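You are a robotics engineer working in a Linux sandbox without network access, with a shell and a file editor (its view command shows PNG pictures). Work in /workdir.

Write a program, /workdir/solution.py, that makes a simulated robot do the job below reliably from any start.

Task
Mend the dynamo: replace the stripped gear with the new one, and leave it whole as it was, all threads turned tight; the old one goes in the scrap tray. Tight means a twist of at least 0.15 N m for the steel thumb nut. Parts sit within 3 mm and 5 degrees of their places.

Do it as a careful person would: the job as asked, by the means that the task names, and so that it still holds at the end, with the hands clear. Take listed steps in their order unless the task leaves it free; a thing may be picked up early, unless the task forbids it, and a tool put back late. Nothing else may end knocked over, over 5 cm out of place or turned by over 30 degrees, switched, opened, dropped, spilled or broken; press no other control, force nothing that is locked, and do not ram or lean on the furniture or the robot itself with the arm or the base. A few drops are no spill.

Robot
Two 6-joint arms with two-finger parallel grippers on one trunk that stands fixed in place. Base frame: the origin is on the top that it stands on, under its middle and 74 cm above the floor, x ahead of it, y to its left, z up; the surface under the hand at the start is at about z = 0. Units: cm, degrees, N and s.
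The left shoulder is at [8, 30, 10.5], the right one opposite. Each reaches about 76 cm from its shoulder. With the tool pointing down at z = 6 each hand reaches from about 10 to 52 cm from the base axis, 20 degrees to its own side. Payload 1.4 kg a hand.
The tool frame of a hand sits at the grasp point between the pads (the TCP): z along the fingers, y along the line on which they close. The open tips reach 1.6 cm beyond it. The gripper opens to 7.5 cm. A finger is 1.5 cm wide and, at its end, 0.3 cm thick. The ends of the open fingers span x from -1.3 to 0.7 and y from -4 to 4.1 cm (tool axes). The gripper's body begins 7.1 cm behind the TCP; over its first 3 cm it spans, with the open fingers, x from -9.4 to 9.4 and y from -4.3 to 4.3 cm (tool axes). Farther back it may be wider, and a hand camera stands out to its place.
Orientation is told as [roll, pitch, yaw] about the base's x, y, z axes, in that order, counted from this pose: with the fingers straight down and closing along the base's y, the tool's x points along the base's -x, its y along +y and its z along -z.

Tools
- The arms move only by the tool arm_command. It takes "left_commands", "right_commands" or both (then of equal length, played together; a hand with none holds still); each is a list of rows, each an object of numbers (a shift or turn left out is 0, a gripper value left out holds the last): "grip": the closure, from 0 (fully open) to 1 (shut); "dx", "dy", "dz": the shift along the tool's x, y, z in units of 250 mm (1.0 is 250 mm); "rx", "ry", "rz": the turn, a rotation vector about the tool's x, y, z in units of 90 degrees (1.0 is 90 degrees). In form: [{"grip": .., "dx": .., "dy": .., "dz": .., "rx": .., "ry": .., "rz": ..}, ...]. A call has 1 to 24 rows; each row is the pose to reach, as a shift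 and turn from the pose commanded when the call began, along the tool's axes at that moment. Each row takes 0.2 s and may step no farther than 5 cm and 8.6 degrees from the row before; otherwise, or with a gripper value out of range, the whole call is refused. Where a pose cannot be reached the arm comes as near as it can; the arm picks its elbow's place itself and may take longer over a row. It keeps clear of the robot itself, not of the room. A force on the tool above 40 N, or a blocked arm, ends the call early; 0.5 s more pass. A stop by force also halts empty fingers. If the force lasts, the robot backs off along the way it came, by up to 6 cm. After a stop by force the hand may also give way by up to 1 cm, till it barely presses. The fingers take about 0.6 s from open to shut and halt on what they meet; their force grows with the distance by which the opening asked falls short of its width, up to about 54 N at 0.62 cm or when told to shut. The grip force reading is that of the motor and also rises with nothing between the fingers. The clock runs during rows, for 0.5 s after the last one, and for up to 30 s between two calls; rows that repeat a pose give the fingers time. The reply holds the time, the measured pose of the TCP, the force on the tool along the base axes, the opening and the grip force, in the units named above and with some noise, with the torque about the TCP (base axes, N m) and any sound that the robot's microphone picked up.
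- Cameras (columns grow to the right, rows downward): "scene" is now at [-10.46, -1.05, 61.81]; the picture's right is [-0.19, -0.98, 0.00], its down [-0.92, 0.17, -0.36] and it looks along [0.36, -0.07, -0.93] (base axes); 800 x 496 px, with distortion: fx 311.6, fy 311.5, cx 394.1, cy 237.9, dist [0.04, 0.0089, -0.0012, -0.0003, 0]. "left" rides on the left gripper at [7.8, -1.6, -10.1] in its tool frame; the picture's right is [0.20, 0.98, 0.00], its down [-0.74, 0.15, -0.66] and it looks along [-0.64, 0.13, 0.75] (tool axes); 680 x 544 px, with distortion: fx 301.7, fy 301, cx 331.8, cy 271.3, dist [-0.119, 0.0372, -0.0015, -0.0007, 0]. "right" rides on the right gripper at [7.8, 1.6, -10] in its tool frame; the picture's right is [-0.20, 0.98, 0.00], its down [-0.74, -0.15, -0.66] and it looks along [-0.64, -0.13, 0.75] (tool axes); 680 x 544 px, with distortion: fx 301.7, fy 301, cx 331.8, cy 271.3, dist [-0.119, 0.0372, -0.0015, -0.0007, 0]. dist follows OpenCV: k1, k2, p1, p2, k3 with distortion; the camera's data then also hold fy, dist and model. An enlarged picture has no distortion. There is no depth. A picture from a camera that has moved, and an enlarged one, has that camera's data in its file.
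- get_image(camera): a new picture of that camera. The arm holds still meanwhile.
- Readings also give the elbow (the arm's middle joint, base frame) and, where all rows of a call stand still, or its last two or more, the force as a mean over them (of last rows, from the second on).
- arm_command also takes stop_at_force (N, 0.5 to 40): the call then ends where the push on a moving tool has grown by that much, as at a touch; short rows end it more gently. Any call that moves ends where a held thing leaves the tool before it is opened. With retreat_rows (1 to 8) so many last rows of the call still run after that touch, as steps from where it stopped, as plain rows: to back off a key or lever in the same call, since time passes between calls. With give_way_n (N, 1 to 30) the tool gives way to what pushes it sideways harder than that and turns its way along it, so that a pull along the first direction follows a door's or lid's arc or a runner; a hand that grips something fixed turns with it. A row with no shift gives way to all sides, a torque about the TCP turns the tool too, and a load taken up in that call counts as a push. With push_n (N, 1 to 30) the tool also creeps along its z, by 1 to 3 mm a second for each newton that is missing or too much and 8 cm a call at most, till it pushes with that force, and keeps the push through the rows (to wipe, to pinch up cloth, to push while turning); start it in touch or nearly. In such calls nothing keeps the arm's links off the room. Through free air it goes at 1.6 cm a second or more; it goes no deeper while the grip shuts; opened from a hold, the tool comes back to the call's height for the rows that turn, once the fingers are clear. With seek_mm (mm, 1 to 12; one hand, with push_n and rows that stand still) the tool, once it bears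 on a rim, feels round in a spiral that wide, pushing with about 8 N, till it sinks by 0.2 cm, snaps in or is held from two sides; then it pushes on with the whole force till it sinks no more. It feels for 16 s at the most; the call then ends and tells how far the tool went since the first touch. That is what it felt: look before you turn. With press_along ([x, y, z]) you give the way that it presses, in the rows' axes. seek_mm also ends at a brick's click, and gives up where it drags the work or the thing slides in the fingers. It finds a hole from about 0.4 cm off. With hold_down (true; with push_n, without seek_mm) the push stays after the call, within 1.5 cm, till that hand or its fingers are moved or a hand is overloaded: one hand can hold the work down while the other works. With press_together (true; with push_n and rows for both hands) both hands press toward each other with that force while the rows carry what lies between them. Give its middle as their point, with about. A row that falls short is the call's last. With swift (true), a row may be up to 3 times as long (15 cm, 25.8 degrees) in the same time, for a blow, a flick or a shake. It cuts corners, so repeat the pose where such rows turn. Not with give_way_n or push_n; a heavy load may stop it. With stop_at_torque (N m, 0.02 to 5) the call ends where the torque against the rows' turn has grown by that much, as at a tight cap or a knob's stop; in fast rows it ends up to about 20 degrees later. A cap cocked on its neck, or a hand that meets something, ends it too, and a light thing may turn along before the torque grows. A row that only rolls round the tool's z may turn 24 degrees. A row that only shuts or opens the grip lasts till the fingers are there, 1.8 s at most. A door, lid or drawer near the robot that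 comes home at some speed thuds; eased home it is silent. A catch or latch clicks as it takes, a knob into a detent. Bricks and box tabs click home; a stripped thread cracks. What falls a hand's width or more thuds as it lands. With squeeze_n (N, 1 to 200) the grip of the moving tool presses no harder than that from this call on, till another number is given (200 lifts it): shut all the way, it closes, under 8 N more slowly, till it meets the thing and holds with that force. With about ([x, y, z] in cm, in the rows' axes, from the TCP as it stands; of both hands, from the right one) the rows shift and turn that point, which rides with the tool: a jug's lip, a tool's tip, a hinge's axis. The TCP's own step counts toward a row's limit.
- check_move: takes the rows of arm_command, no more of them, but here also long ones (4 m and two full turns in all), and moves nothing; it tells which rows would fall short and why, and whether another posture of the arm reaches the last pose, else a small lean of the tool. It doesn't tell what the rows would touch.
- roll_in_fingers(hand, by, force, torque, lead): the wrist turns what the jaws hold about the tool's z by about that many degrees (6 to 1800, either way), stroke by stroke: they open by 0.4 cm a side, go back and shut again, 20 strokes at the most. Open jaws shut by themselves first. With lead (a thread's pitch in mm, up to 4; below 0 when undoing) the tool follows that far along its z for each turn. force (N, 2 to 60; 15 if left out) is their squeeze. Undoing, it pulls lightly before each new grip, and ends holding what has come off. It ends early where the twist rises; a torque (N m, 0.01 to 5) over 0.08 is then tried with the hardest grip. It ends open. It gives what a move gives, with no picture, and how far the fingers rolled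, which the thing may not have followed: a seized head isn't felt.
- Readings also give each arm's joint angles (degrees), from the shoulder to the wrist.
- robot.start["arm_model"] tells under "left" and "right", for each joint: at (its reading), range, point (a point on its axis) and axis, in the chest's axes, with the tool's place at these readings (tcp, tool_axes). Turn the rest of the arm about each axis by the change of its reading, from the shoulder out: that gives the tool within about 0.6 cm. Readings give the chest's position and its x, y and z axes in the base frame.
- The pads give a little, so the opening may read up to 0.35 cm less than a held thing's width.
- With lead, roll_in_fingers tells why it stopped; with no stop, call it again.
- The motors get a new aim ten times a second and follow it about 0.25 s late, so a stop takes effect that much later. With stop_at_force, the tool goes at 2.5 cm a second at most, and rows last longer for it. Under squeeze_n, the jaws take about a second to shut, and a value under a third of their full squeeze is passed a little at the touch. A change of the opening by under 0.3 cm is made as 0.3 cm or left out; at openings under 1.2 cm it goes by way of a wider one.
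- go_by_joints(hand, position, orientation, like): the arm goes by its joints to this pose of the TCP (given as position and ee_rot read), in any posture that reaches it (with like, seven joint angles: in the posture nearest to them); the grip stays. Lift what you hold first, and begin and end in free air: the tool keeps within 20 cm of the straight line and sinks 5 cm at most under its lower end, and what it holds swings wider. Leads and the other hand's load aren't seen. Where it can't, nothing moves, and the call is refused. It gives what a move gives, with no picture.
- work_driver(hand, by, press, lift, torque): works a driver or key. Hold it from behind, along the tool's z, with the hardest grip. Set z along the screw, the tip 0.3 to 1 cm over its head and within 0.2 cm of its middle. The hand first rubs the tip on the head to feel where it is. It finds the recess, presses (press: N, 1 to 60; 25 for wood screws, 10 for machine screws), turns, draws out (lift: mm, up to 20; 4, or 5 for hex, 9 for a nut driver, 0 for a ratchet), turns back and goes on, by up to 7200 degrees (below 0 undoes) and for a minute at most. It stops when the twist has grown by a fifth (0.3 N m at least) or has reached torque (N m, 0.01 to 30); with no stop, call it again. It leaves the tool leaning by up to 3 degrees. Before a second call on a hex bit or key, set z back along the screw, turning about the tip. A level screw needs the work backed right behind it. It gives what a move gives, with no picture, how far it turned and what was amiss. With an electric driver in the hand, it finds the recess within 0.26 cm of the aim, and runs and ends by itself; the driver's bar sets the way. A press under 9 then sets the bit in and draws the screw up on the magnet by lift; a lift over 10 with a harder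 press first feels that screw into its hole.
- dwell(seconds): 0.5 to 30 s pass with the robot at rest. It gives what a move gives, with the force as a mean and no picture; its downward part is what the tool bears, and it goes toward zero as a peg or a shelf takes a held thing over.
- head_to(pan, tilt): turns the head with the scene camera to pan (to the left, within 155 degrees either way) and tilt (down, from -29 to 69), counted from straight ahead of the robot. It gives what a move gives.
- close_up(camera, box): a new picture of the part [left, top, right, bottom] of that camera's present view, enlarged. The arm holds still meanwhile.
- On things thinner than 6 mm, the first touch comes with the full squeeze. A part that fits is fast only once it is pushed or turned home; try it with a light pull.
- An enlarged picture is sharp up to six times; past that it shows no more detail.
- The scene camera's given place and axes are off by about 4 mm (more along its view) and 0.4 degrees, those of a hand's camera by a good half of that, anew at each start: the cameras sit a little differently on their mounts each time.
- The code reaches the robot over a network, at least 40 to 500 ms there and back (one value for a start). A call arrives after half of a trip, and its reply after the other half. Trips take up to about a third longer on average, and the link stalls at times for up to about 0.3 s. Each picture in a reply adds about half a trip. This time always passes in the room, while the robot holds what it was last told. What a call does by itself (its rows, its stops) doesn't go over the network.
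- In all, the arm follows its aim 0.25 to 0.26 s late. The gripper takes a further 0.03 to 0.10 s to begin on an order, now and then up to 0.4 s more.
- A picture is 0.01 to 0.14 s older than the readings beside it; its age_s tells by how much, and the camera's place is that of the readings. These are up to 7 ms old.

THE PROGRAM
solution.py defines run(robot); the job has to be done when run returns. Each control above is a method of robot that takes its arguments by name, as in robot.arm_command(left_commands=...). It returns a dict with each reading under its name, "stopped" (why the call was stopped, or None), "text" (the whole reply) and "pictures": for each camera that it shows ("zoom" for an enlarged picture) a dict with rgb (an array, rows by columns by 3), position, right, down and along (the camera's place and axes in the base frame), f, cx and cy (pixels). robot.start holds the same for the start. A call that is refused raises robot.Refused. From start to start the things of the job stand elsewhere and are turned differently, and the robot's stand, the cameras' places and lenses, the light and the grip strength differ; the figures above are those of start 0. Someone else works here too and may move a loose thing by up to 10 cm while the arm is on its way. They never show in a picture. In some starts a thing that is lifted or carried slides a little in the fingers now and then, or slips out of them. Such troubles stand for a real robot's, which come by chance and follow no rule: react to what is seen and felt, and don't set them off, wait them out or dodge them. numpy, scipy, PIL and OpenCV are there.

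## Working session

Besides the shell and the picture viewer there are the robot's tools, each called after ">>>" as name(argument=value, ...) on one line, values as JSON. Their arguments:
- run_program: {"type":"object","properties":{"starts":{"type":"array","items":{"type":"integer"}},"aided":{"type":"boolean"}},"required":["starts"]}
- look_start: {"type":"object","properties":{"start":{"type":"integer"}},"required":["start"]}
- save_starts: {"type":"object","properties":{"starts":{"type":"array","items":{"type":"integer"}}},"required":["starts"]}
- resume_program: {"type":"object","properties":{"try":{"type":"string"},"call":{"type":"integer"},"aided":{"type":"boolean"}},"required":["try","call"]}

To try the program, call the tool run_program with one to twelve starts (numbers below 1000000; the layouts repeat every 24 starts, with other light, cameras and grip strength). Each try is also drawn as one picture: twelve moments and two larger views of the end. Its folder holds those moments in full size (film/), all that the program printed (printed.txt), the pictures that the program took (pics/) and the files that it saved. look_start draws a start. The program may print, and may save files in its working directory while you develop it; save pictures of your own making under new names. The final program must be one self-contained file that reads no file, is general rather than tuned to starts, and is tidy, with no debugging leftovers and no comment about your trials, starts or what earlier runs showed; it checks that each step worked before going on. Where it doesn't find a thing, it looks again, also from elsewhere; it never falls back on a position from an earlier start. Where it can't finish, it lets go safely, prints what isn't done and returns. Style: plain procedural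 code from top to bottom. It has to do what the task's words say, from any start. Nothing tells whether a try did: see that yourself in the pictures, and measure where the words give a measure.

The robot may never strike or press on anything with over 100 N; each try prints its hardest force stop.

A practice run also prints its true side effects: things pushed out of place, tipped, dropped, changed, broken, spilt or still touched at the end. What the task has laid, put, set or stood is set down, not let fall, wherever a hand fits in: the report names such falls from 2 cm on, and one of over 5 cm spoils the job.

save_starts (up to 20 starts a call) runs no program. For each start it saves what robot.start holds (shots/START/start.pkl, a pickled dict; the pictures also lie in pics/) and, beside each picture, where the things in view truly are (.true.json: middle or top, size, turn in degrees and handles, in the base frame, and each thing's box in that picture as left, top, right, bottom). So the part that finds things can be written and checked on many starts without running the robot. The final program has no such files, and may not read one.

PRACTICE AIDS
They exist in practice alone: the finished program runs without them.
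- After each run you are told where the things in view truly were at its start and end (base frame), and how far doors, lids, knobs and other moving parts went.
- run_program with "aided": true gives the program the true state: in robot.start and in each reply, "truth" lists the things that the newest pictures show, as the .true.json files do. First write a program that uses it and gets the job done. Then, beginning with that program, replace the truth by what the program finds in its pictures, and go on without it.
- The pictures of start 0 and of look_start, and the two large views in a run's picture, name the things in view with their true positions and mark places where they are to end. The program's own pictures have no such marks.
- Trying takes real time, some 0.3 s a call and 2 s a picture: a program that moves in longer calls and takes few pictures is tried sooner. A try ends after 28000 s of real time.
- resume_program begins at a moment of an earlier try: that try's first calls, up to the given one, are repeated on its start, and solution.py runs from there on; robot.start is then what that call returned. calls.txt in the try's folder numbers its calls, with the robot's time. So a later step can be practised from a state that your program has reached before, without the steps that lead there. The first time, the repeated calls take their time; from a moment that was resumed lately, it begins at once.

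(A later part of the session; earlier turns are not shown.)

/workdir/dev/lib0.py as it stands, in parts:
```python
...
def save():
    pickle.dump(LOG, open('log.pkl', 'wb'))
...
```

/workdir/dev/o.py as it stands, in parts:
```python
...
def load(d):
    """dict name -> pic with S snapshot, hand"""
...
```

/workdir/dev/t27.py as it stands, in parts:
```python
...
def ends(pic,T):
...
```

>>> run_program(starts=[20,21,22,23,100,105,110,115,125,130])

```text
start 20: the program ran to its end; ended at 912 s after 556 calls; force stops 0; side effects: none; picture: runs/050_start20/film.png
truly, at the start (base frame, cm): dynamo case middle [17.7, 10.0, 3.6], turned -107.0 degrees; large gear middle [18.7, 13.3, 5.7], turned -107.0 degrees; new gear middle [21.0, 31.0, 1.3], turned 90.0 degrees; cover bar middle [17.7, 10.0, 6.2], turned -107.0 degrees; steel thumb nut middle [20.6, 19.5, 7.2], turned -107.0 degrees; steel thumb nut middle [14.7, 0.4, 7.2], turned -107.0 degrees; hand knob middle [18.7, 13.3, 7.8], turned -107.0 degrees; stripped gear middle [17.3, 8.5, 4.9], turned -98.0 degrees; scrap tray inside top [21.5, -19.7, 0.4], turned -99.0 degrees; spares tray middle [21.0, 31.0, 0.6], turned -90.0 degrees; scrap tray middle [21.5, -19.7, 1.2], turned -99.0 degrees; orange t-shirt middle [28.9, 64.7, 3.1], its own corners (two of the hem, then the upper outer ends) [[32.1, 65.8, 0.9], [29.5, 66.5, 0.1], [23.1, 73.3, 0.1], [31.6, 54.7, 0.2]], the middle of its top edge [24.5, 63.0, 0.2], 21% lying open; tape measure middle [65.0, -43.0, 3.3], turned -70.0 degrees; dynamo leaflet middle [39.6, 4.4, 13.3], turned -89.0 degrees; magnifying glass middle [63.0, 66.0, 0.9], turned -65.0 degrees; offcut bin middle [62.0, -58.0, 6.3], turned -90.0 degrees
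truly, at the end (base frame, cm): dynamo case middle [17.3, 10.3, 3.6], turned -108.0 degrees; large gear middle [18.3, 13.7, 5.7], turned -108.0 degrees; new gear middle [16.8, 8.9, 4.9], turned -60.0 degrees; cover bar middle [17.3, 10.4, 6.2], turned -108.0 degrees; steel thumb nut middle [20.3, 19.9, 7.2], turned -71.0 degrees; steel thumb nut middle [14.3, 0.8, 7.2], turned 64.0 degrees; hand knob middle [18.3, 13.7, 7.8], turned -107.0 degrees; stripped gear middle [20.7, -20.0, 1.3], turned 156.0 degrees; scrap tray inside top [21.5, -19.7, 0.4], turned -99.0 degrees; spares tray middle [21.0, 31.0, 0.6], turned -90.0 degrees; scrap tray middle [21.5, -19.7, 1.2], turned -99.0 degrees; dynamo leaflet middle [39.6, 4.4, 13.3], turned -89.0 degrees; orange t-shirt middle [28.9, 64.7, 3.1], its own corners (two of the hem, then the upper outer ends) [[32.1, 65.8, 0.9], [29.5, 66.5, 0.1], [23.1, 73.3, 0.1], [31.6, 54.7, 0.2]], the middle of its top edge [24.5, 63.0, 0.2], 21% lying open
The dynamo is mended, and the stripped gear lies in the scrap tray.

start 21: the program ran to its end; ended at 934 s after 564 calls; force stops 0; side effects: none; picture: runs/050_start21/film.png
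truly, at the start (base frame, cm): dynamo case middle [17.9, 4.2, 3.6], turned -61.0 degrees; large gear middle [16.2, 7.2, 5.7], turned -61.0 degrees; new gear middle [21.0, 31.0, 1.3], turned 90.0 degrees; cover bar middle [17.9, 4.2, 6.2], turned -61.0 degrees; steel thumb nut middle [13.0, 12.9, 7.2], turned -61.0 degrees; steel thumb nut middle [22.8, -4.5, 7.2], turned -61.0 degrees; hand knob middle [16.2, 7.2, 7.8], turned -61.0 degrees; stripped gear middle [18.8, 2.9, 4.9], turned -52.0 degrees; scrap tray inside top [21.6, -19.2, 0.4], turned -86.0 degrees; spares tray middle [21.0, 31.0, 0.6], turned -90.0 degrees; scrap tray middle [21.6, -19.2, 1.2], turned -86.0 degrees; dynamo leaflet middle [40.0, 7.0, 13.3], turned -90.0 degrees; tape measure middle [65.0, -43.0, 3.3], turned -70.0 degrees; orange t-shirt middle [28.9, 64.7, 3.1], its own corners (two of the hem, then the upper outer ends) [[32.1, 65.8, 0.9], [29.5, 66.5, 0.1], [23.1, 73.3, 0.1], [31.6, 54.7, 0.2]], the middle of its top edge [24.5, 63.0, 0.2], 21% lying open; offcut bin middle [62.0, -58.0, 6.3], turned -90.0 degrees
truly, at the end (base frame, cm): dynamo case middle [18.2, 4.5, 3.6], turned -60.0 degrees; large gear middle [16.4, 7.6, 5.7], turned -60.0 degrees; new gear middle [18.9, 3.2, 4.9], turned -34.0 degrees; cover bar middle [18.1, 4.5, 6.2], turned -60.0 degrees; steel thumb nut middle [13.2, 13.2, 7.2], turned -31.0 degrees; steel thumb nut middle [23.1, -4.2, 7.2], turned 111.0 degrees; hand knob middle [16.4, 7.6, 7.8], turned -60.0 degrees; stripped gear middle [21.5, -19.9, 1.3], turned -159.0 degrees; scrap tray inside top [21.6, -19.2, 0.4], turned -86.0 degrees; spares tray middle [21.0, 31.0, 0.6], turned -90.0 degrees; scrap tray middle [21.6, -19.2, 1.2], turned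 -86.0 degrees; dynamo leaflet middle [40.0, 7.0, 13.3], turned -90.0 degrees; orange t-shirt middle [28.9, 64.6, 3.0], its own corners (two of the hem, then the upper outer ends) [[32.1, 65.8, 0.9], [29.5, 66.5, 0.1], [23.1, 73.3, 0.1], [31.6, 54.7, 0.2]], the middle of its top edge [24.5, 63.0, 0.2], 21% lying open
The dynamo is mended, and the stripped gear lies in the scrap tray.

start 22: the program ran to its end; ended at 1038 s after 545 calls; force stops 0; side effects: none; picture: runs/050_start22/film.png
truly, at the start (base frame, cm): dynamo case middle [22.0, 10.7, 3.6], turned -85.0 degrees; large gear middle [21.7, 14.2, 5.7], turned -85.0 degrees; new gear middle [21.0, 31.0, 1.3], turned 90.0 degrees; cover bar middle [22.0, 10.7, 6.2], turned -85.0 degrees; steel thumb nut middle [21.1, 20.7, 7.2], turned -85.0 degrees; steel thumb nut middle [22.9, 0.8, 7.2], turned -85.0 degrees; hand knob middle [21.7, 14.2, 7.8], turned -85.0 degrees; stripped gear middle [22.3, 9.2, 4.9], turned -76.0 degrees; scrap tray inside top [17.7, -11.4, 0.4], turned -156.0 degrees; spares tray middle [21.0, 31.0, 0.6], turned -90.0 degrees; dynamo leaflet middle [40.2, 6.4, 13.3], turned -90.0 degrees; tape measure middle [65.0, -43.0, 3.3], turned -70.0 degrees; scrap tray middle [17.7, -11.4, 1.2], turned -156.0 degrees; orange t-shirt middle [28.9, 64.7, 3.1], its own corners (two of the hem, then the upper outer ends) [[32.1, 65.8, 0.9], [29.5, 66.5, 0.1], [23.1, 73.3, 0.1], [31.6, 54.7, 0.2]], the middle of its top edge [24.5, 63.0, 0.2], 21% lying open; offcut bin middle [62.0, -58.0, 6.3], turned -90.0 degrees
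truly, at the end (base frame, cm): dynamo case middle [21.9, 10.8, 3.6], turned -82.0 degrees; large gear middle [21.5, 14.3, 5.7], turned -82.0 degrees; new gear middle [22.2, 9.3, 4.9], turned -37.0 degrees; cover bar middle [21.9, 10.8, 6.2], turned -82.0 degrees; steel thumb nut middle [20.6, 20.7, 7.2], turned -43.0 degrees; steel thumb nut middle [23.3, 0.9, 7.2], turned 72.0 degrees; hand knob middle [21.5, 14.3, 7.8], turned -82.0 degrees; stripped gear middle [17.5, -12.5, 1.3], turned -134.0 degrees; scrap tray inside top [17.7, -11.4, 0.4], turned -156.0 degrees; spares tray middle [21.0, 31.0, 0.6], turned -90.0 degrees; scrap tray middle [17.7, -11.4, 1.2], turned -156.0 degrees; dynamo leaflet middle [40.2, 6.4, 13.3], turned -90.0 degrees; orange t-shirt middle [28.9, 64.7, 3.0], its own corners (two of the hem, then the upper outer ends) [[32.1, 65.8, 0.9], [29.5, 66.5, 0.1], [23.1, 73.3, 0.1], [31.6, 54.7, 0.2]], the middle of its top edge [24.5, 63.0, 0.2], 21% lying open
The dynamo is mended, and the stripped gear lies in the scrap tray.

start 23: the program ran to its end; ended at 1068 s after 588 calls; force stops 0; side effects: none; picture: runs/050_start23/film.png
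truly, at the start (base frame, cm): dynamo case middle [17.0, 4.4, 3.6], turned -65.0 degrees; large gear middle [15.5, 7.5, 5.7], turned -65.0 degrees; new gear middle [21.0, 31.0, 1.3], turned 90.0 degrees; cover bar middle [17.0, 4.4, 6.2], turned -65.0 degrees; steel thumb nut middle [12.7, 13.4, 7.2], turned -65.0 degrees; steel thumb nut middle [21.2, -4.7, 7.2], turned -65.0 degrees; hand knob middle [15.5, 7.5, 7.8], turned -65.0 degrees; stripped gear middle [17.7, 3.1, 4.9], turned -56.0 degrees; scrap tray inside top [21.1, -19.7, 0.4], turned -86.0 degrees; spares tray middle [21.0, 31.0, 0.6], turned -90.0 degrees; dynamo leaflet middle [40.1, 10.6, 13.3], turned -90.0 degrees; scrap tray middle [21.1, -19.7, 1.2], turned -86.0 degrees; tape measure middle [65.0, -43.0, 3.3], turned -70.0 degrees; offcut bin middle [62.0, -58.0, 6.3], turned -90.0 degrees; orange t-shirt middle [28.9, 64.7, 3.1], its own corners (two of the hem, then the upper outer ends) [[32.1, 65.8, 0.9], [29.5, 66.5, 0.1], [23.1, 73.3, 0.1], [31.6, 54.7, 0.2]], the middle of its top edge [24.5, 63.0, 0.2], 21% lying open
truly, at the end (base frame, cm): dynamo case middle [16.8, 4.4, 3.6], turned -66.0 degrees; large gear middle [15.4, 7.6, 5.7], turned -67.0 degrees; new gear middle [17.5, 3.0, 4.9], turned -20.0 degrees; cover bar middle [16.9, 4.3, 6.2], turned -66.0 degrees; steel thumb nut middle [12.8, 13.5, 7.2], turned -26.0 degrees; steel thumb nut middle [20.9, -4.8, 7.2], turned 111.0 degrees; hand knob middle [15.4, 7.6, 7.8], turned -66.0 degrees; stripped gear middle [21.0, -20.4, 1.3], turned 155.0 degrees; scrap tray inside top [21.1, -19.7, 0.4], turned -86.0 degrees; spares tray middle [21.0, 31.0, 0.6], turned -90.0 degrees; scrap tray middle [21.1, -19.7, 1.2], turned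 -86.0 degrees; dynamo leaflet middle [40.1, 10.6, 13.3], turned -90.0 degrees; orange t-shirt middle [28.9, 64.6, 3.0], its own corners (two of the hem, then the upper outer ends) [[32.1, 65.8, 0.9], [29.5, 66.5, 0.1], [23.1, 73.3, 0.1], [31.6, 54.7, 0.2]], the middle of its top edge [24.5, 63.0, 0.2], 21% lying open
The dynamo is mended, and the stripped gear lies in the scrap tray.

start 100: the program ran to its end; ended at 1112 s after 623 calls; force stops 0; side effects: none; picture: runs/050_start100/film.png
truly, at the start (base frame, cm): dynamo case middle [18.5, 7.4, 3.6], turned -67.0 degrees; large gear middle [17.2, 10.6, 5.7], turned -67.0 degrees; new gear middle [21.0, 31.0, 1.3], turned 90.0 degrees; cover bar middle [18.5, 7.4, 6.2], turned -67.0 degrees; steel thumb nut middle [14.6, 16.6, 7.2], turned -67.0 degrees; steel thumb nut middle [22.4, -1.8, 7.2], turned -67.0 degrees; hand knob middle [17.2, 10.6, 7.8], turned -67.0 degrees; stripped gear middle [19.2, 6.0, 4.9], turned -58.0 degrees; scrap tray inside top [22.0, -17.1, 0.4], turned -95.0 degrees; spares tray middle [21.0, 31.0, 0.6], turned -90.0 degrees; dynamo leaflet middle [40.4, 9.6, 13.3], turned -91.0 degrees; scrap tray middle [22.0, -17.1, 1.2], turned -95.0 degrees; tape measure middle [65.0, -43.0, 3.3], turned -70.0 degrees; orange t-shirt middle [28.9, 64.7, 3.1], its own corners (two of the hem, then the upper outer ends) [[32.1, 65.8, 0.9], [29.5, 66.5, 0.1], [23.1, 73.3, 0.1], [31.6, 54.7, 0.2]], the middle of its top edge [24.5, 63.0, 0.2], 21% lying open; offcut bin middle [62.0, -58.0, 6.3], turned -90.0 degrees
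truly, at the end (base frame, cm): dynamo case middle [17.2, 7.3, 3.6], turned -63.0 degrees; large gear middle [15.6, 10.4, 5.7], turned -62.0 degrees; new gear middle [18.0, 5.9, 4.9], turned -17.0 degrees; cover bar middle [17.2, 7.3, 6.2], turned -62.0 degrees; steel thumb nut middle [12.6, 16.1, 7.2], turned 17.0 degrees; steel thumb nut middle [21.8, -1.6, 7.2], turned 98.0 degrees; hand knob middle [15.6, 10.4, 7.8], turned -63.0 degrees; stripped gear middle [21.9, -17.8, 1.3], turned -153.0 degrees; scrap tray inside top [22.0, -17.1, 0.4], turned -95.0 degrees; spares tray middle [21.0, 31.0, 0.6], turned -90.0 degrees; scrap tray middle [22.0, -17.1, 1.2], turned -95.0 degrees; dynamo leaflet middle [40.4, 9.6, 13.3], turned -91.0 degrees; orange t-shirt middle [28.9, 64.6, 3.0], its own corners (two of the hem, then the upper outer ends) [[32.1, 65.8, 0.9], [29.5, 66.5, 0.1], [23.1, 73.3, 0.1], [31.6, 54.7, 0.2]], the middle of its top edge [24.5, 63.0, 0.2], 21% lying open
The dynamo is mended, and the stripped gear lies in the scrap tray.

start 105: the program ran to its end; ended at 993 s after 566 calls; force stops 0; side effects: none; picture: runs/050_start105/film.png
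truly, at the start (base frame, cm): dynamo case middle [19.2, 5.2, 3.6], turned -110.0 degrees; large gear middle [20.4, 8.5, 5.7], turned -110.0 degrees; new gear middle [21.0, 31.0, 1.3], turned 90.0 degrees; cover bar middle [19.2, 5.2, 6.2], turned -110.0 degrees; steel thumb nut middle [22.6, 14.6, 7.2], turned -110.0 degrees; steel thumb nut middle [15.8, -4.2, 7.2], turned -110.0 degrees; hand knob middle [20.4, 8.5, 7.8], turned -110.0 degrees; stripped gear middle [18.8, 3.8, 4.9], turned -101.0 degrees; scrap tray inside top [21.9, -22.3, 0.4], turned -85.0 degrees; spares tray middle [21.0, 31.0, 0.6], turned -90.0 degrees; scrap tray middle [21.9, -22.3, 1.2], turned -85.0 degrees; dynamo leaflet middle [40.0, 7.0, 13.3], turned -90.0 degrees; tape measure middle [65.0, -43.0, 3.3], turned -70.0 degrees; orange t-shirt middle [28.9, 64.7, 3.1], its own corners (two of the hem, then the upper outer ends) [[32.1, 65.8, 0.9], [29.5, 66.5, 0.1], [23.1, 73.3, 0.1], [31.6, 54.7, 0.2]], the middle of its top edge [24.5, 63.0, 0.2], 21% lying open; offcut bin middle [62.0, -58.0, 6.3], turned -90.0 degrees
truly, at the end (base frame, cm): dynamo case middle [19.4, 5.2, 3.6], turned -111.0 degrees; large gear middle [20.7, 8.5, 5.7], turned -109.0 degrees; new gear middle [18.9, 3.8, 4.9], turned -70.0 degrees; cover bar middle [19.4, 5.2, 6.2], turned -111.0 degrees; steel thumb nut middle [23.0, 14.6, 7.2], turned -122.0 degrees; steel thumb nut middle [15.8, -4.1, 7.2], turned 80.0 degrees; hand knob middle [20.7, 8.5, 7.8], turned -111.0 degrees; stripped gear middle [21.1, -22.2, 1.3], turned 148.0 degrees; scrap tray inside top [21.9, -22.3, 0.4], turned -85.0 degrees; spares tray middle [21.0, 31.0, 0.6], turned -90.0 degrees; scrap tray middle [21.9, -22.3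, 1.2], turned -85.0 degrees; dynamo leaflet middle [40.0, 7.0, 13.3], turned -90.0 degrees; orange t-shirt middle [28.9, 64.6, 3.0], its own corners (two of the hem, then the upper outer ends) [[32.1, 65.8, 0.9], [29.5, 66.5, 0.1], [23.1, 73.3, 0.1], [31.6, 54.7, 0.2]], the middle of its top edge [24.5, 63.0, 0.2], 21% lying open
The dynamo is mended, and the stripped gear lies in the scrap tray.

start 110: the program ran to its end; ended at 965 s after 539 calls; force stops 0; side effects: none; picture: runs/050_start110/film.png
truly, at the start (base frame, cm): dynamo case middle [22.9, 10.3, 3.6], turned -90.0 degrees; large gear middle [22.9, 13.8, 5.7], turned -90.0 degrees; new gear middle [21.0, 31.0, 1.3], turned 90.0 degrees; cover bar middle [22.9, 10.3, 6.2], turned -90.0 degrees; steel thumb nut middle [22.9, 20.3, 7.2], turned -90.0 degrees; steel thumb nut middle [23.0, 0.3, 7.2], turned -90.0 degrees; hand knob middle [22.9, 13.8, 7.8], turned -90.0 degrees; stripped gear middle [23.1, 8.8, 4.9], turned -81.0 degrees; scrap tray inside top [20.2, -11.8, 0.4], turned -166.0 degrees; spares tray middle [21.0, 31.0, 0.6], turned -90.0 degrees; dynamo leaflet middle [40.6, 6.9, 13.3], turned -89.0 degrees; scrap tray middle [20.2, -11.8, 1.2], turned -166.0 degrees; tape measure middle [65.0, -43.0, 3.3], turned -70.0 degrees; orange t-shirt middle [28.9, 64.7, 3.1], its own corners (two of the hem, then the upper outer ends) [[32.1, 65.8, 0.9], [29.5, 66.5, 0.1], [23.1, 73.3, 0.1], [31.6, 54.7, 0.2]], the middle of its top edge [24.5, 63.0, 0.2], 21% lying open; offcut bin middle [62.0, -58.0, 6.3], turned -90.0 degrees
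truly, at the end (base frame, cm): dynamo case middle [22.8, 10.8, 3.6], turned -90.0 degrees; large gear middle [22.8, 14.3, 5.7], turned -90.0 degrees; new gear middle [22.8, 9.3, 4.9], turned -46.0 degrees; cover bar middle [22.7, 10.8, 6.2], turned -90.0 degrees; steel thumb nut middle [22.8, 20.8, 7.2], turned -51.0 degrees; steel thumb nut middle [22.8, 0.8, 7.2], turned 57.0 degrees; hand knob middle [22.8, 14.3, 7.8], turned -90.0 degrees; stripped gear middle [19.5, -12.0, 1.3], turned -138.0 degrees; scrap tray inside top [20.2, -11.8, 0.4], turned -166.0 degrees; spares tray middle [21.0, 31.0, 0.6], turned -90.0 degrees; scrap tray middle [20.2, -11.8, 1.2], turned -166.0 degrees; dynamo leaflet middle [40.6, 6.9, 13.3], turned -89.0 degrees; orange t-shirt middle [28.9, 64.6, 3.0], its own corners (two of the hem, then the upper outer ends) [[32.1, 65.8, 0.9], [29.5, 66.5, 0.1], [23.1, 73.3, 0.1], [31.6, 54.7, 0.2]], the middle of its top edge [24.5, 63.0, 0.2], 21% lying open
The dynamo is mended, and the stripped gear lies in the scrap tray.

start 115: the program ran to its end; ended at 935 s after 571 calls; force stops 0; side effects: none; picture: runs/050_start115/film.png
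truly, at the start (base frame, cm): dynamo case middle [12.7, 5.7, 3.6], turned -91.0 degrees; large gear middle [12.7, 9.2, 5.7], turned -91.0 degrees; new gear middle [21.0, 31.0, 1.3], turned 90.0 degrees; cover bar middle [12.7, 5.7, 6.2], turned -91.0 degrees; steel thumb nut middle [12.8, 15.7, 7.2], turned -91.0 degrees; steel thumb nut middle [12.6, -4.3, 7.2], turned -91.0 degrees; hand knob middle [12.7, 9.2, 7.8], turned -91.0 degrees; stripped gear middle [12.8, 4.2, 4.9], turned -82.0 degrees; scrap tray inside top [21.8, -20.6, 0.4], turned -93.0 degrees; spares tray middle [21.0, 31.0, 0.6], turned -90.0 degrees; scrap tray middle [21.8, -20.6, 1.2], turned -93.0 degrees; dynamo leaflet middle [40.1, 8.0, 13.3], turned -92.0 degrees; tape measure middle [65.0, -43.0, 3.3], turned -70.0 degrees; orange t-shirt middle [28.9, 64.7, 3.1], its own corners (two of the hem, then the upper outer ends) [[32.1, 65.8, 0.9], [29.5, 66.5, 0.1], [23.1, 73.3, 0.1], [31.6, 54.7, 0.2]], the middle of its top edge [24.5, 63.0, 0.2], 21% lying open; offcut bin middle [62.0, -58.0, 6.3], turned -90.0 degrees
truly, at the end (base frame, cm): dynamo case middle [13.3, 6.1, 3.6], turned -93.0 degrees; large gear middle [13.4, 9.6, 5.7], turned -93.0 degrees; new gear middle [13.2, 4.6, 4.9], turned -49.0 degrees; cover bar middle [13.2, 6.2, 6.2], turned -93.0 degrees; steel thumb nut middle [13.8, 16.1, 7.2], turned -23.0 degrees; steel thumb nut middle [12.8, -3.9, 7.2], turned 93.0 degrees; hand knob middle [13.4, 9.6, 7.8], turned -93.0 degrees; stripped gear middle [21.5, -21.1, 1.3], turned 154.0 degrees; scrap tray inside top [21.8, -20.6, 0.4], turned -93.0 degrees; spares tray middle [21.0, 31.0, 0.6], turned -90.0 degrees; scrap tray middle [21.8, -20.6, 1.2], turned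 -93.0 degrees; dynamo leaflet middle [40.1, 8.0, 13.3], turned -92.0 degrees; orange t-shirt middle [28.9, 64.7, 3.0], its own corners (two of the hem, then the upper outer ends) [[32.1, 65.8, 0.9], [29.5, 66.5, 0.1], [23.1, 73.3, 0.1], [31.6, 54.7, 0.2]], the middle of its top edge [24.5, 63.0, 0.2], 21% lying open
The dynamo is mended, and the stripped gear lies in the scrap tray.

start 125: the program ran to its end; ended at 851 s after 532 calls; force stops 0; side effects: none; picture: runs/050_start125/film.png
truly, at the start (base frame, cm): dynamo case middle [18.4, 9.3, 3.6], turned -77.0 degrees; large gear middle [17.7, 12.7, 5.7], turned -77.0 degrees; new gear middle [21.0, 31.0, 1.3], turned 90.0 degrees; cover bar middle [18.4, 9.3, 6.2], turned -77.0 degrees; steel thumb nut middle [16.2, 19.1, 7.2], turned -77.0 degrees; steel thumb nut middle [20.7, -0.4, 7.2], turned -77.0 degrees; hand knob middle [17.7, 12.7, 7.8], turned -77.0 degrees; stripped gear middle [18.9, 7.9, 4.9], turned -68.0 degrees; scrap tray inside top [16.9, -11.8, 0.4], turned -3.0 degrees; spares tray middle [21.0, 31.0, 0.6], turned -90.0 degrees; dynamo leaflet middle [40.1, -1.9, 13.3], turned -89.0 degrees; tape measure middle [65.0, -43.0, 3.3], turned -70.0 degrees; scrap tray middle [16.9, -11.8, 1.2], turned -3.0 degrees; offcut bin middle [62.0, -58.0, 6.3], turned -90.0 degrees; orange t-shirt middle [28.9, 64.7, 3.1], its own corners (two of the hem, then the upper outer ends) [[32.1, 65.8, 0.9], [29.5, 66.5, 0.1], [23.1, 73.3, 0.1], [31.6, 54.7, 0.2]], the middle of its top edge [24.5, 63.0, 0.2], 21% lying open; magnifying glass middle [63.0, 66.0, 0.9], turned -65.0 degrees
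truly, at the end (base frame, cm): dynamo case middle [18.4, 9.8, 3.6], turned -81.0 degrees; large gear middle [17.8, 13.3, 5.7], turned -81.0 degrees; new gear middle [18.6, 8.3, 4.9], turned -36.0 degrees; cover bar middle [18.4, 9.8, 6.2], turned -81.0 degrees; steel thumb nut middle [16.7, 19.7, 7.2], turned -27.0 degrees; steel thumb nut middle [20.0, 0.0, 7.2], turned 84.0 degrees; hand knob middle [17.8, 13.3, 7.8], turned -81.0 degrees; stripped gear middle [16.6, -12.2, 1.3], turned -132.0 degrees; scrap tray inside top [16.9, -11.8, 0.4], turned -3.0 degrees; spares tray middle [21.0, 31.0, 0.6], turned -90.0 degrees; scrap tray middle [16.9, -11.8, 1.2], turned -3.0 degrees; dynamo leaflet middle [40.1, -1.9, 13.3], turned -89.0 degrees; orange t-shirt middle [28.9, 64.7, 3.0], its own corners (two of the hem, then the upper outer ends) [[32.1, 65.8, 0.9], [29.5, 66.5, 0.1], [23.1, 73.3, 0.1], [31.6, 54.7, 0.2]], the middle of its top edge [24.5, 63.0, 0.2], 21% lying open
The dynamo is mended, and the stripped gear lies in the scrap tray.

start 130: the program ran to its end; ended at 1153 s after 575 calls; force stops 0; side effects: none; picture: runs/050_start130/film.png
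truly, at the start (base frame, cm): dynamo case middle [15.4, 5.3, 3.6], turned -72.0 degrees; large gear middle [14.3, 8.6, 5.7], turned -72.0 degrees; new gear middle [21.0, 31.0, 1.3], turned 90.0 degrees; cover bar middle [15.4, 5.3, 6.2], turned -72.0 degrees; steel thumb nut middle [12.2, 14.8, 7.2], turned -72.0 degrees; steel thumb nut middle [18.5, -4.2, 7.2], turned -72.0 degrees; hand knob middle [14.3, 8.6, 7.8], turned -72.0 degrees; stripped gear middle [16.0, 3.9, 4.9], turned -63.0 degrees; scrap tray inside top [22.8, -20.7, 0.4], turned -91.0 degrees; spares tray middle [21.0, 31.0, 0.6], turned -90.0 degrees; scrap tray middle [22.8, -20.7, 1.2], turned -91.0 degrees; dynamo leaflet middle [39.8, -1.9, 13.3], turned -90.0 degrees; tape measure middle [65.0, -43.0, 3.3], turned -70.0 degrees; offcut bin middle [62.0, -58.0, 6.3], turned -90.0 degrees; orange t-shirt middle [28.9, 64.7, 3.1], its own corners (two of the hem, then the upper outer ends) [[32.1, 65.8, 0.9], [29.5, 66.5, 0.1], [23.1, 73.3, 0.1], [31.6, 54.7, 0.2]], the middle of its top edge [24.5, 63.0, 0.2], 21% lying open; magnifying glass middle [63.0, 66.0, 0.9], turned -65.0 degrees
truly, at the end (base frame, cm): dynamo case middle [15.3, 5.5, 3.6], turned -72.0 degrees; large gear middle [14.2, 8.8, 5.7], turned -72.0 degrees; new gear middle [15.8, 4.1, 4.9], turned -27.0 degrees; cover bar middle [15.3, 5.4, 6.2], turned -72.0 degrees; steel thumb nut middle [12.1, 15.0, 7.2], turned -5.0 degrees; steel thumb nut middle [18.4, -4.0, 7.2], turned 113.0 degrees; hand knob middle [14.2, 8.8, 7.8], turned -72.0 degrees; stripped gear middle [22.7, -21.1, 1.3], turned -162.0 degrees; scrap tray inside top [22.8, -20.7, 0.4], turned -91.0 degrees; spares tray middle [21.0, 31.0, 0.6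], turned -90.0 degrees; scrap tray middle [22.8, -20.7, 1.2], turned -91.0 degrees; dynamo leaflet middle [39.8, -1.9, 13.3], turned -90.0 degrees; orange t-shirt middle [28.9, 64.6, 3.0], its own corners (two of the hem, then the upper outer ends) [[32.1, 65.8, 0.9], [29.5, 66.5, 0.1], [23.1, 73.3, 0.1], [31.6, 54.7, 0.2]], the middle of its top edge [24.5, 63.0, 0.2], 21% lying open
The dynamo is mended, and the stripped gear lies in the scrap tray.
```

View /workdir/runs/050_start22/film.png

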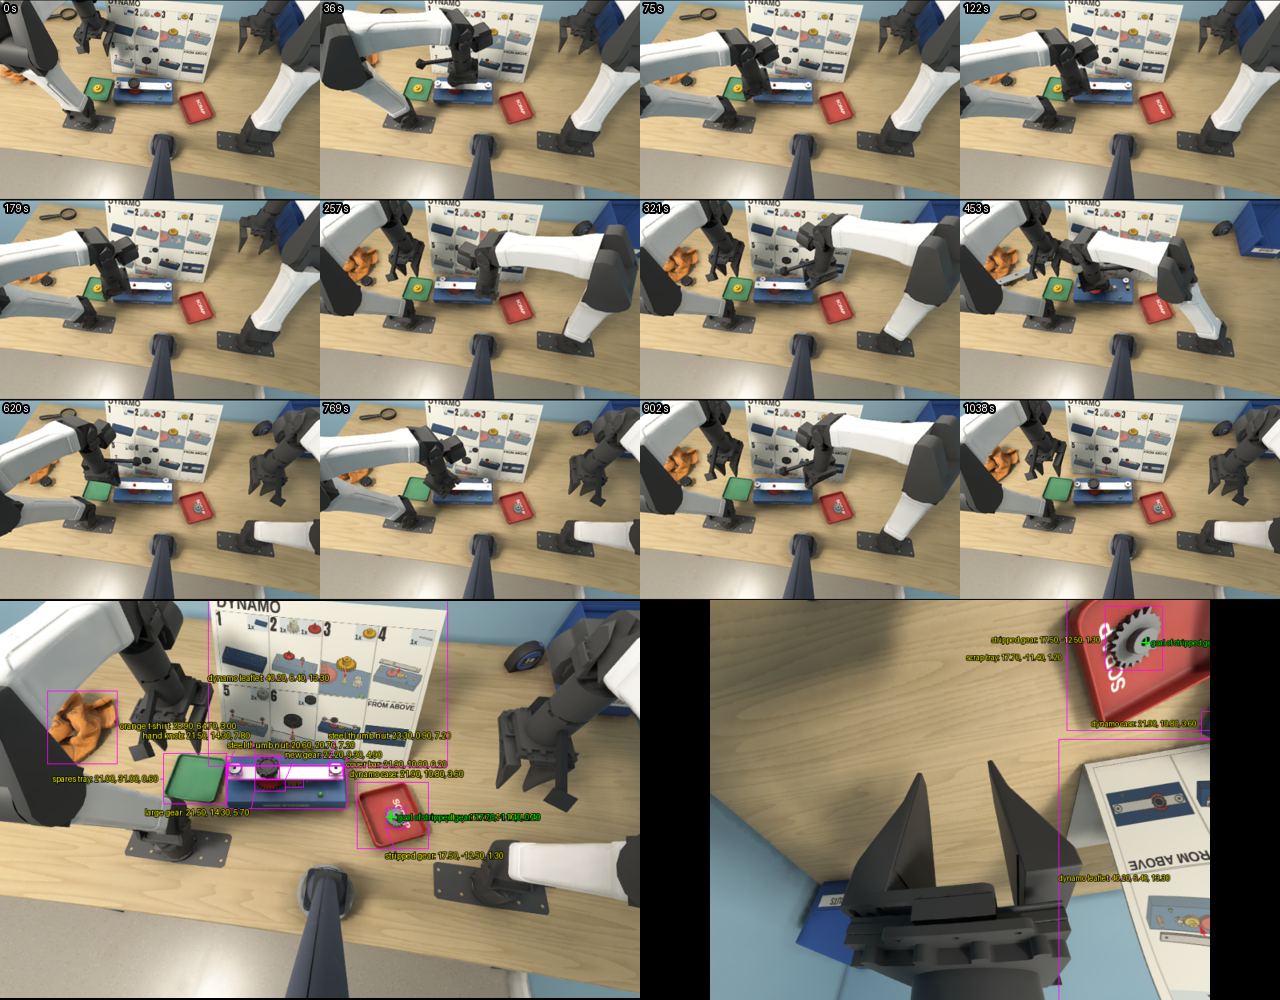

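```bash
cd /workdir/runs/050_start22; ls; ls film | head -20; ls pics | wc -l; head -5 calls.txt; grep -n "stop_at_torque" calls.txt | head; tail -5 calls.txt; cat printed.txt
```

```text
calls.txt
film
film.png
pics
printed.txt
solution.py
00_0s.png
01_36s.png
02_75s.png
03_122s.png
04_179s.png
05_257s.png
06_321s.png
07_453s.png
08_620s.png
09_769s.png
10_902s.png
11_1038s.png
318
1 2.0 s arm_command
2 3.1 s arm_command
3 3.5 s get_image
4 7.7 s arm_command
5 8.0 s get_image
541 1032.3 s arm_command
542 1032.7 s get_image
543 1033.3 s close_up
544 1034.6 s arm_command
545 1037.8 s arm_command
The dynamo is mended, and the stripped gear lies in the scrap tray.
```

```bash
cd /workdir/runs; python3 - <<'E'
import glob
from PIL import Image, ImageDraw
S=[20,21,22,23,100,105,110,115,125,130]
W,H=520,300
M=Image.new('RGB',(W*3,H*4))
for i,s in enumerate(S):
    f=sorted(glob.glob(f'050_start{s}/film/11_*.png'))[0]
    im=Image.open(f).convert('RGB'); w,h=im.size
    im=im.crop((int(w*0.2),int(h*0.28),int(w*0.78),int(h*0.78))).resize((W,H),Image.LANCZOS)
    ImageDraw.Draw(im).text((4,4),str(s),fill=(255,0,255))
    M.paste(im,((i%3)*W,(i//3)*H))
M.save('/tmp/ends.png'); print(w,h)
E
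ls 050_start22/pics | tail -8; cat 050_start*/printed.txt | sort | uniq -c; for d in 050_start*; do cmp $d/solution.py ../solution.py; done
```

```text
640 400
588_zoom.json
588_zoom.png
589_left.json
589_left.png
597_left.json
597_left.png
598_zoom.json
598_zoom.png
     10 The dynamo is mended, and the stripped gear lies in the scrap tray.
```

View /tmp/ends.png

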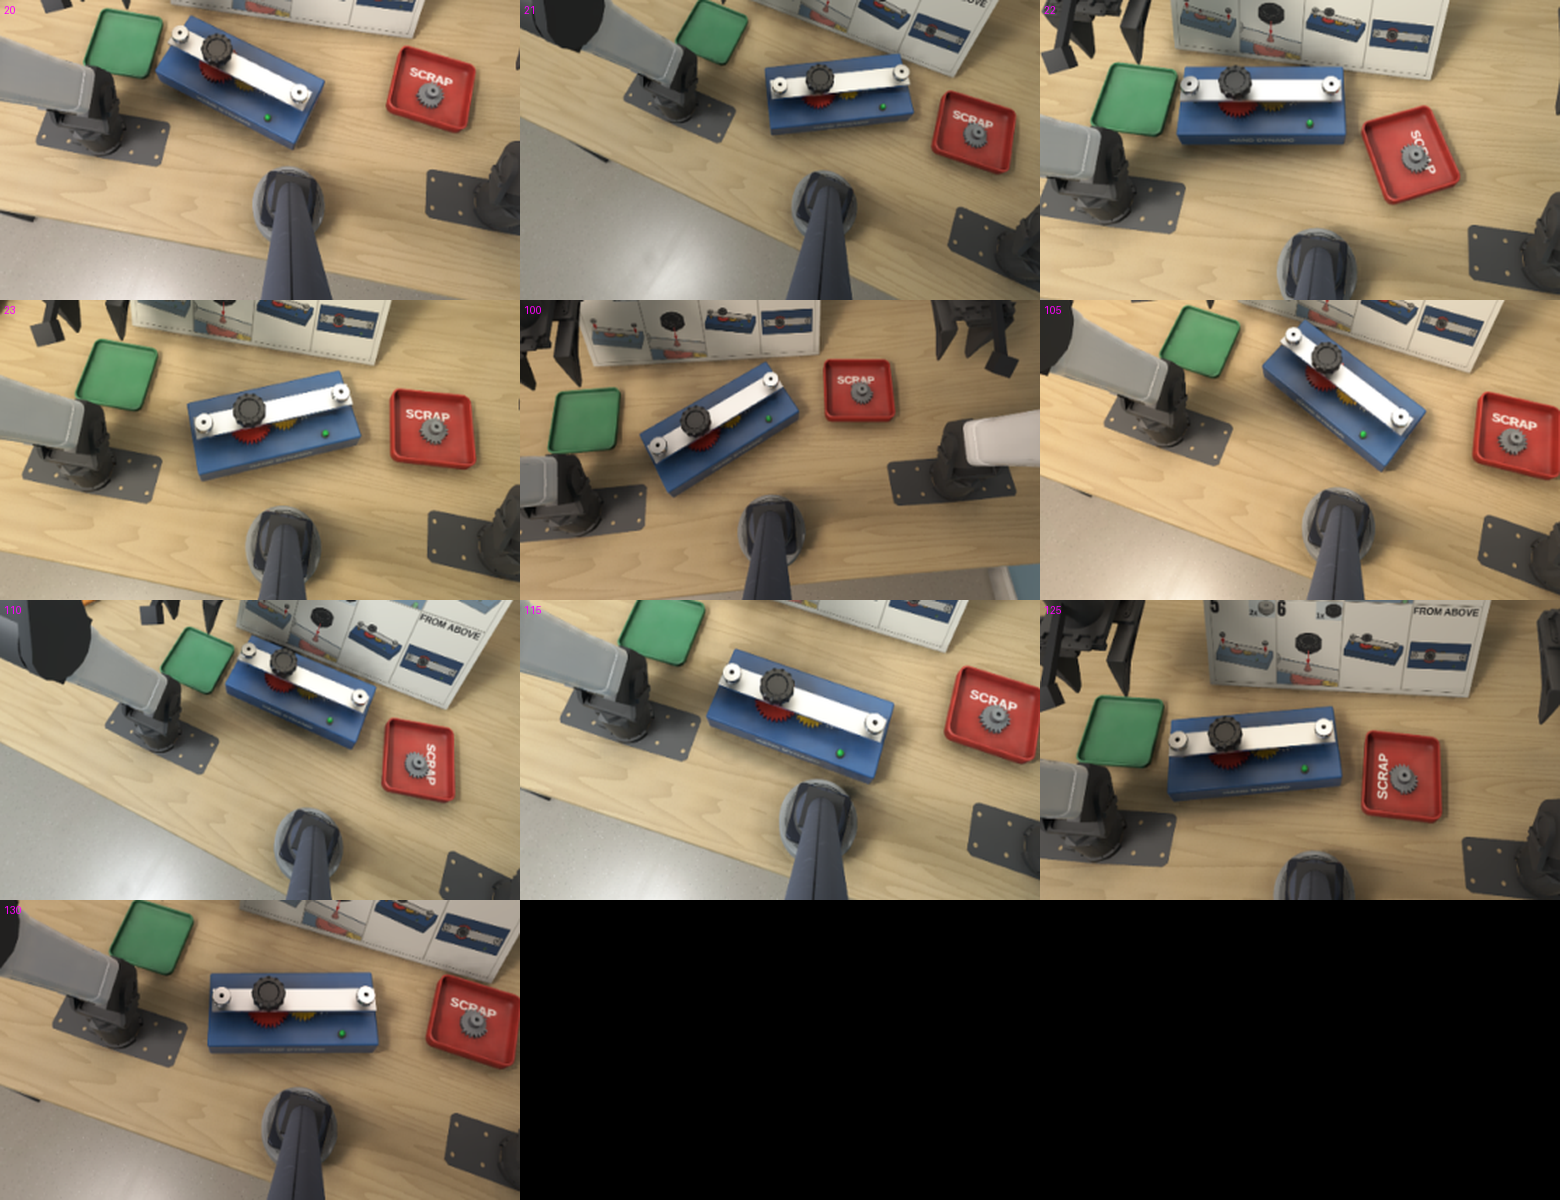

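```bash
cd /workdir/dev; cat dev.py | head -80; ls ../runs | grep 046; cat lg.py | head -30
```

```text
import pickle, copy, time as _time, os
np.set_printoptions(linewidth=200, suppress=True, precision=3)
LOG = []
T0=_time.time()
def trace(*a):
    with open('trace.txt', 'a') as f: print(f"[{len(LOG)+S.get('base',0)} {S['read']['time']:.0f}s w{_time.time()-T0:.0f}]", *a, file=f)
def checkpoint(name):
    pickle.dump(({k: v for k, v in S.items() if k != 'robot'}, len(LOG) + S.get('base', 0)), open(f'ck_{name}.pkl', 'wb'))
def relens():
    S.setdefault('place', {})
    if 'lens' not in S: S['lens'] = pickle.load(open('/workdir/shots/0/start.pkl', 'rb'))['pictures']
def restore(robot, path):
    d, n = pickle.load(open(path, 'rb')); S.update(d); S['robot'] = robot; S['base'] = n; relens(); S.setdefault('doubt', {h: arm_cover(h) for h in SIDE}); S.setdefault('span', {}); S.setdefault('fallen', set())
def restore_log(robot, d, call):
    L = pickle.load(open(d + '/log.pkl', 'rb')); base = next(e['S'].get('base', 0) for _, _, e in L if e.get('S'))
    snap = [e['S'] for _, _, e in L[:call - base + 1] if e.get('S')][-1]
    S.update(snap); S['robot'] = robot; S['base'] = call; relens()
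    S['read'] = [e for _, _, e in L[:call - base + 1] if 'left_position' in e][-1]
def show(h, tag=''):
    r = S['read']; extra = [l for l in r['text'].split('\n') if not l.startswith(('right_', 'left_', 'chest', 'head', 'time', 'left joints', 'right joints', 'stops so far'))]
    T = inv(dynamo()) @ true_pose(h)
    trace(tag, 'at', T[:3, 3].round(2), numbers(T @ DOWN)[3:].round(1), 'F', r[h + '_force'], 'T', r[h + '_torque'], 'w', r[h + '_grip_width'], r[h + '_finger_force'], (r['stopped'] or '')[:70], extra or '')
def truth(name, r=None):
    return [(t.get('centre'), t.get('yaw'), t.get('tilt'), t.get('foot_top_z')) for t in (r or LOG[-1][2]).get('truth', []) if t['name'] == name]
class Spy:
    def __init__(self, robot): self._r = robot; self.start = robot.start; self.Refused = robot.Refused
    def __getattr__(self, name):
        f = getattr(self._r, name)
        def call(**kw):
            if len(LOG) > 1200 or _time.time() - T0 > 2700: raise RuntimeError('budget')
            r = f(**kw)
            e = {k: v for k, v in r.items() if k != 'pictures'}
            e['pics'] = {c: {k: v for k, v in p.items() if k != 'rgb'} for c, p in r.get('pictures', {}).items()}
            e['S'] = copy.deepcopy({k: v for k, v in S.items() if k not in ('robot','lens')}) if e['pics'] else None
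            if e['S']: e['S']['read'] = {k: v for k, v in e['S']['read'].items() if k != 'pictures'}
            LOG.append((name, kw, e))
            return r
        return call
def dev_run(robot, body):
    try: body(Spy(robot))
    except Exception as e:
        import traceback
        trace(traceback.format_exc()[-1200:]); print('CRASH', repr(e)[:100])
    finally:
        s = {k: v for k, v in robot.start.items() if k != 'pictures'}
        s['pics'] = {c: {k: v for k, v in p.items() if k != 'rgb'} for c, p in robot.start.get('pictures', {}).items()}; s['S'] = None
        pickle.dump([('start', {}, s)] + LOG, open('log.pkl', 'wb'))
def zoom_at(h,P,w):
    return enlarged(h,carry(inv(true_pose(h))@dynamo(),P),w)
def odd(hand, control, a):
    r = S['read']; st = r.get('stopped') or ''
    expected = ('changed by as much' in st and 'stop_at_force' in a) or 'torque grew' in st
    extra = [l for l in r['text'].split('\n') if not l.startswith(('right_', 'left_', 'chest', 'head', 'time', 'left joints', 'right joints', 'stops so far', 'stopped', 'hardest press'))]
    if (st and not expected) or extra: trace('ODD', hand, true_pose(hand)[:3, 3].round(1), st[:200], [e[:200] for e in extra], 'w', opening(hand), 'F', r[hand + '_force'])
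def steps_from(robot, first=0, last=99):
    import traceback
    for i, (text, step) in list(enumerate(STEPS))[first:last]:
        checkpoint(str(i)); trace('=====', i, text)
        try: step()
        except Exception as e:
            trace(traceback.format_exc()[-900:]); trace('FAILED', i, text, e); print('FAILED', i, text, e)
        else: continue
        for h in SIDE: stand_down(h)
        return
    trace('ALL DONE'); print('ALL DONE')
TN={'knob':'hand knob','nut':'steel thumb nut','bar':'cover bar','new gear':'new gear','old gear':'stripped gear'}
def truth_near(name, T):
    ts=[t for _,_,e in LOG[-6:] for t in e.get('truth',[]) if t['name']==TN[name] and e['pics']]
    if not ts: return None
    t=min(ts[::-1],key=lambda t:np.linalg.norm(np.array(t['centre'][:2])-T[:2,3])); return t['centre'],t['tilt']
def keep(hand,name,near,views,score,waist):
    pickle.dump(dict(hand=hand,name=name,near=near,views=views,score=score,waist=waist,truth=truth_near(name,waist),state=S['state'],call=len(LOG)+S.get('base',0)),open(f"insp_{len(LOG)+S.get('base',0)}.pkl",'wb'))
046_start1
046_start15
046_start2
046_start24
046_start28
046_start57
046_start62
046_start65
046_start67
046_start77
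import pickle,sys,numpy as np
d=sys.argv[1]; a,b=int(sys.argv[2]),int(sys.argv[3]); names=sys.argv[4:]
L=pickle.load(open(f'/workdir/runs/{d}/log.pkl','rb'))
base=next((e['S'].get('base',0) for _,_,e in L if e.get('S')),0)
for i,(k,kw,e) in enumerate(L):
    if not a<=i+base<=b: continue
    h='right' if 'right_commands' in kw or kw.get('camera')=='right' else 'left'
    rows=kw.get(h+'_commands',[]); o={x:y for x,y in kw.items() if 'commands' not in x}
    last={x:round(y*(25 if x[0]=='d' else 90 if x[0]=='r' else 1),2) for x,y in rows[-1].items() if abs(y)>2e-3} if rows else ''
    t=[(x['name'],x.get('centre'),x.get('yaw'),x.get('tilt')) for x in e.get('truth',[]) if any(n in x['name'] for n in names)] if e['pics'] else ''
    if k=='arm_command': print(i+base,h[0],len(rows),last,o,'->',e[h+'_position'],e[h+'_ee_rot'][2],'F',e[h+'_force'],'w',e[h+'_grip_width'],e[h+'_finger_force'],(e['stopped'] or '')[:60],e.get('heard') or '')
    else: print(i+base,k,o,e.get('text','')[:100] if k=='check_move' else '',t)
```

```bash
cd /workdir/dev; python3 - <<'E'
import pickle,glob,numpy as np
for d in sorted(glob.glob('../runs/046_start*')):
    L=pickle.load(open(d+'/log.pkl','rb'))
    out={'left':[], 'right':[]}
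    for k,kw,e in L:
        if k!='arm_command': continue
        h='right' if 'right_commands' in kw else 'left'
        rows=kw[h+'_commands']; rz=rows[-1]['rz']*90
        tz=e[h+'_torque'][2]; w=e[h+'_grip_width']
        if kw.get('swift') and rz>100 and w<2.7: out[h].append(('free',tz))
        if 'stop_at_torque' in kw: out[h].append(('stop' if e['stopped'] else 'free',tz))
        if len(rows)==3 and abs(rz-3)<1e-6: out[h].append(('step',tz))
    for h in out:
        fr=[t for k,t in out[h] if k=='free']
        print(d[-8:],h[0],'free mean %.2f max %.2f'%(np.mean(fr),np.max(fr)),'steps',[t for k,t in out[h] if k=='step'])
E
```

```text
6_start1 l free mean -0.04 max 0.06 steps [0.2, 0.23, 0.3, 0.31, 0.41, 0.39, 0.5]
6_start1 r free mean -0.04 max 0.11 steps [0.16, 0.25, 0.2, 0.3, 0.37, 0.44, 0.46]
_start15 l free mean -0.07 max -0.03 steps [0.24, 0.27, 0.33, 0.36, 0.4, 0.46]
_start15 r free mean -0.05 max 0.06 steps [0.2, 0.25, 0.25, 0.34, 0.34, 0.38, 0.45, 0.49]
6_start2 l free mean -0.04 max 0.13 steps [0.18, 0.31, 0.32, 0.38, 0.46]
6_start2 r free mean -0.05 max 0.06 steps [0.2, 0.21, 0.27, 0.4, 0.34, 0.37, 0.43, 0.52]
_start24 l free mean -0.04 max 0.05 steps [0.16, 0.24, 0.3, 0.33, 0.37, 0.36, 0.42, 0.48]
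_start24 r free mean -0.05 max 0.08 steps [0.17, 0.24, 0.31, 0.37, 0.35, 0.39, 0.37, 0.43, 0.51]
_start28 l free mean -0.05 max 0.00 steps [0.19, 0.3, 0.27, 0.31, 0.37, 0.44, 0.45]
_start28 r free mean -0.05 max 0.04 steps [0.18, 0.26, 0.37, 0.34, 0.42, 0.45]
_start57 l free mean -0.04 max 0.07 steps [0.15, 0.2, 0.33, 0.32, 0.37, 0.43, 0.28, 0.41, 0.46]
_start57 r free mean -0.03 max 0.08 steps [0.12, 0.26, 0.31, 0.32, 0.35, 0.39, 0.47]
_start62 l free mean -0.04 max 0.10 steps [0.24, 0.31, 0.36, 0.4, 0.43, 0.49]
_start62 r free mean -0.04 max 0.06 steps [0.18, 0.22, 0.31, 0.32, 0.36, 0.36, 0.36, 0.44, 0.47]
_start65 l free mean -0.05 max 0.09 steps [0.25, 0.36, 0.4, 0.38, 0.46]
_start65 r free mean -0.06 max 0.06 steps [0.17, 0.29, 0.23, 0.35, 0.4, 0.43, 0.42]
_start67 l free mean -0.07 max -0.04 steps [0.16, 0.29, 0.28, 0.34, 0.4, 0.44]
_start67 r free mean -0.04 max 0.07 steps [0.17, 0.27, 0.33, 0.33, 0.42, 0.45]
_start77 l free mean -0.06 max -0.01 steps [0.22, 0.29, 0.33, 0.37, 0.43, 0.47]
_start77 r free mean -0.05 max 0.07 steps [0.24, 0.27, 0.26, 0.32, 0.36, 0.47, 0.48]
```

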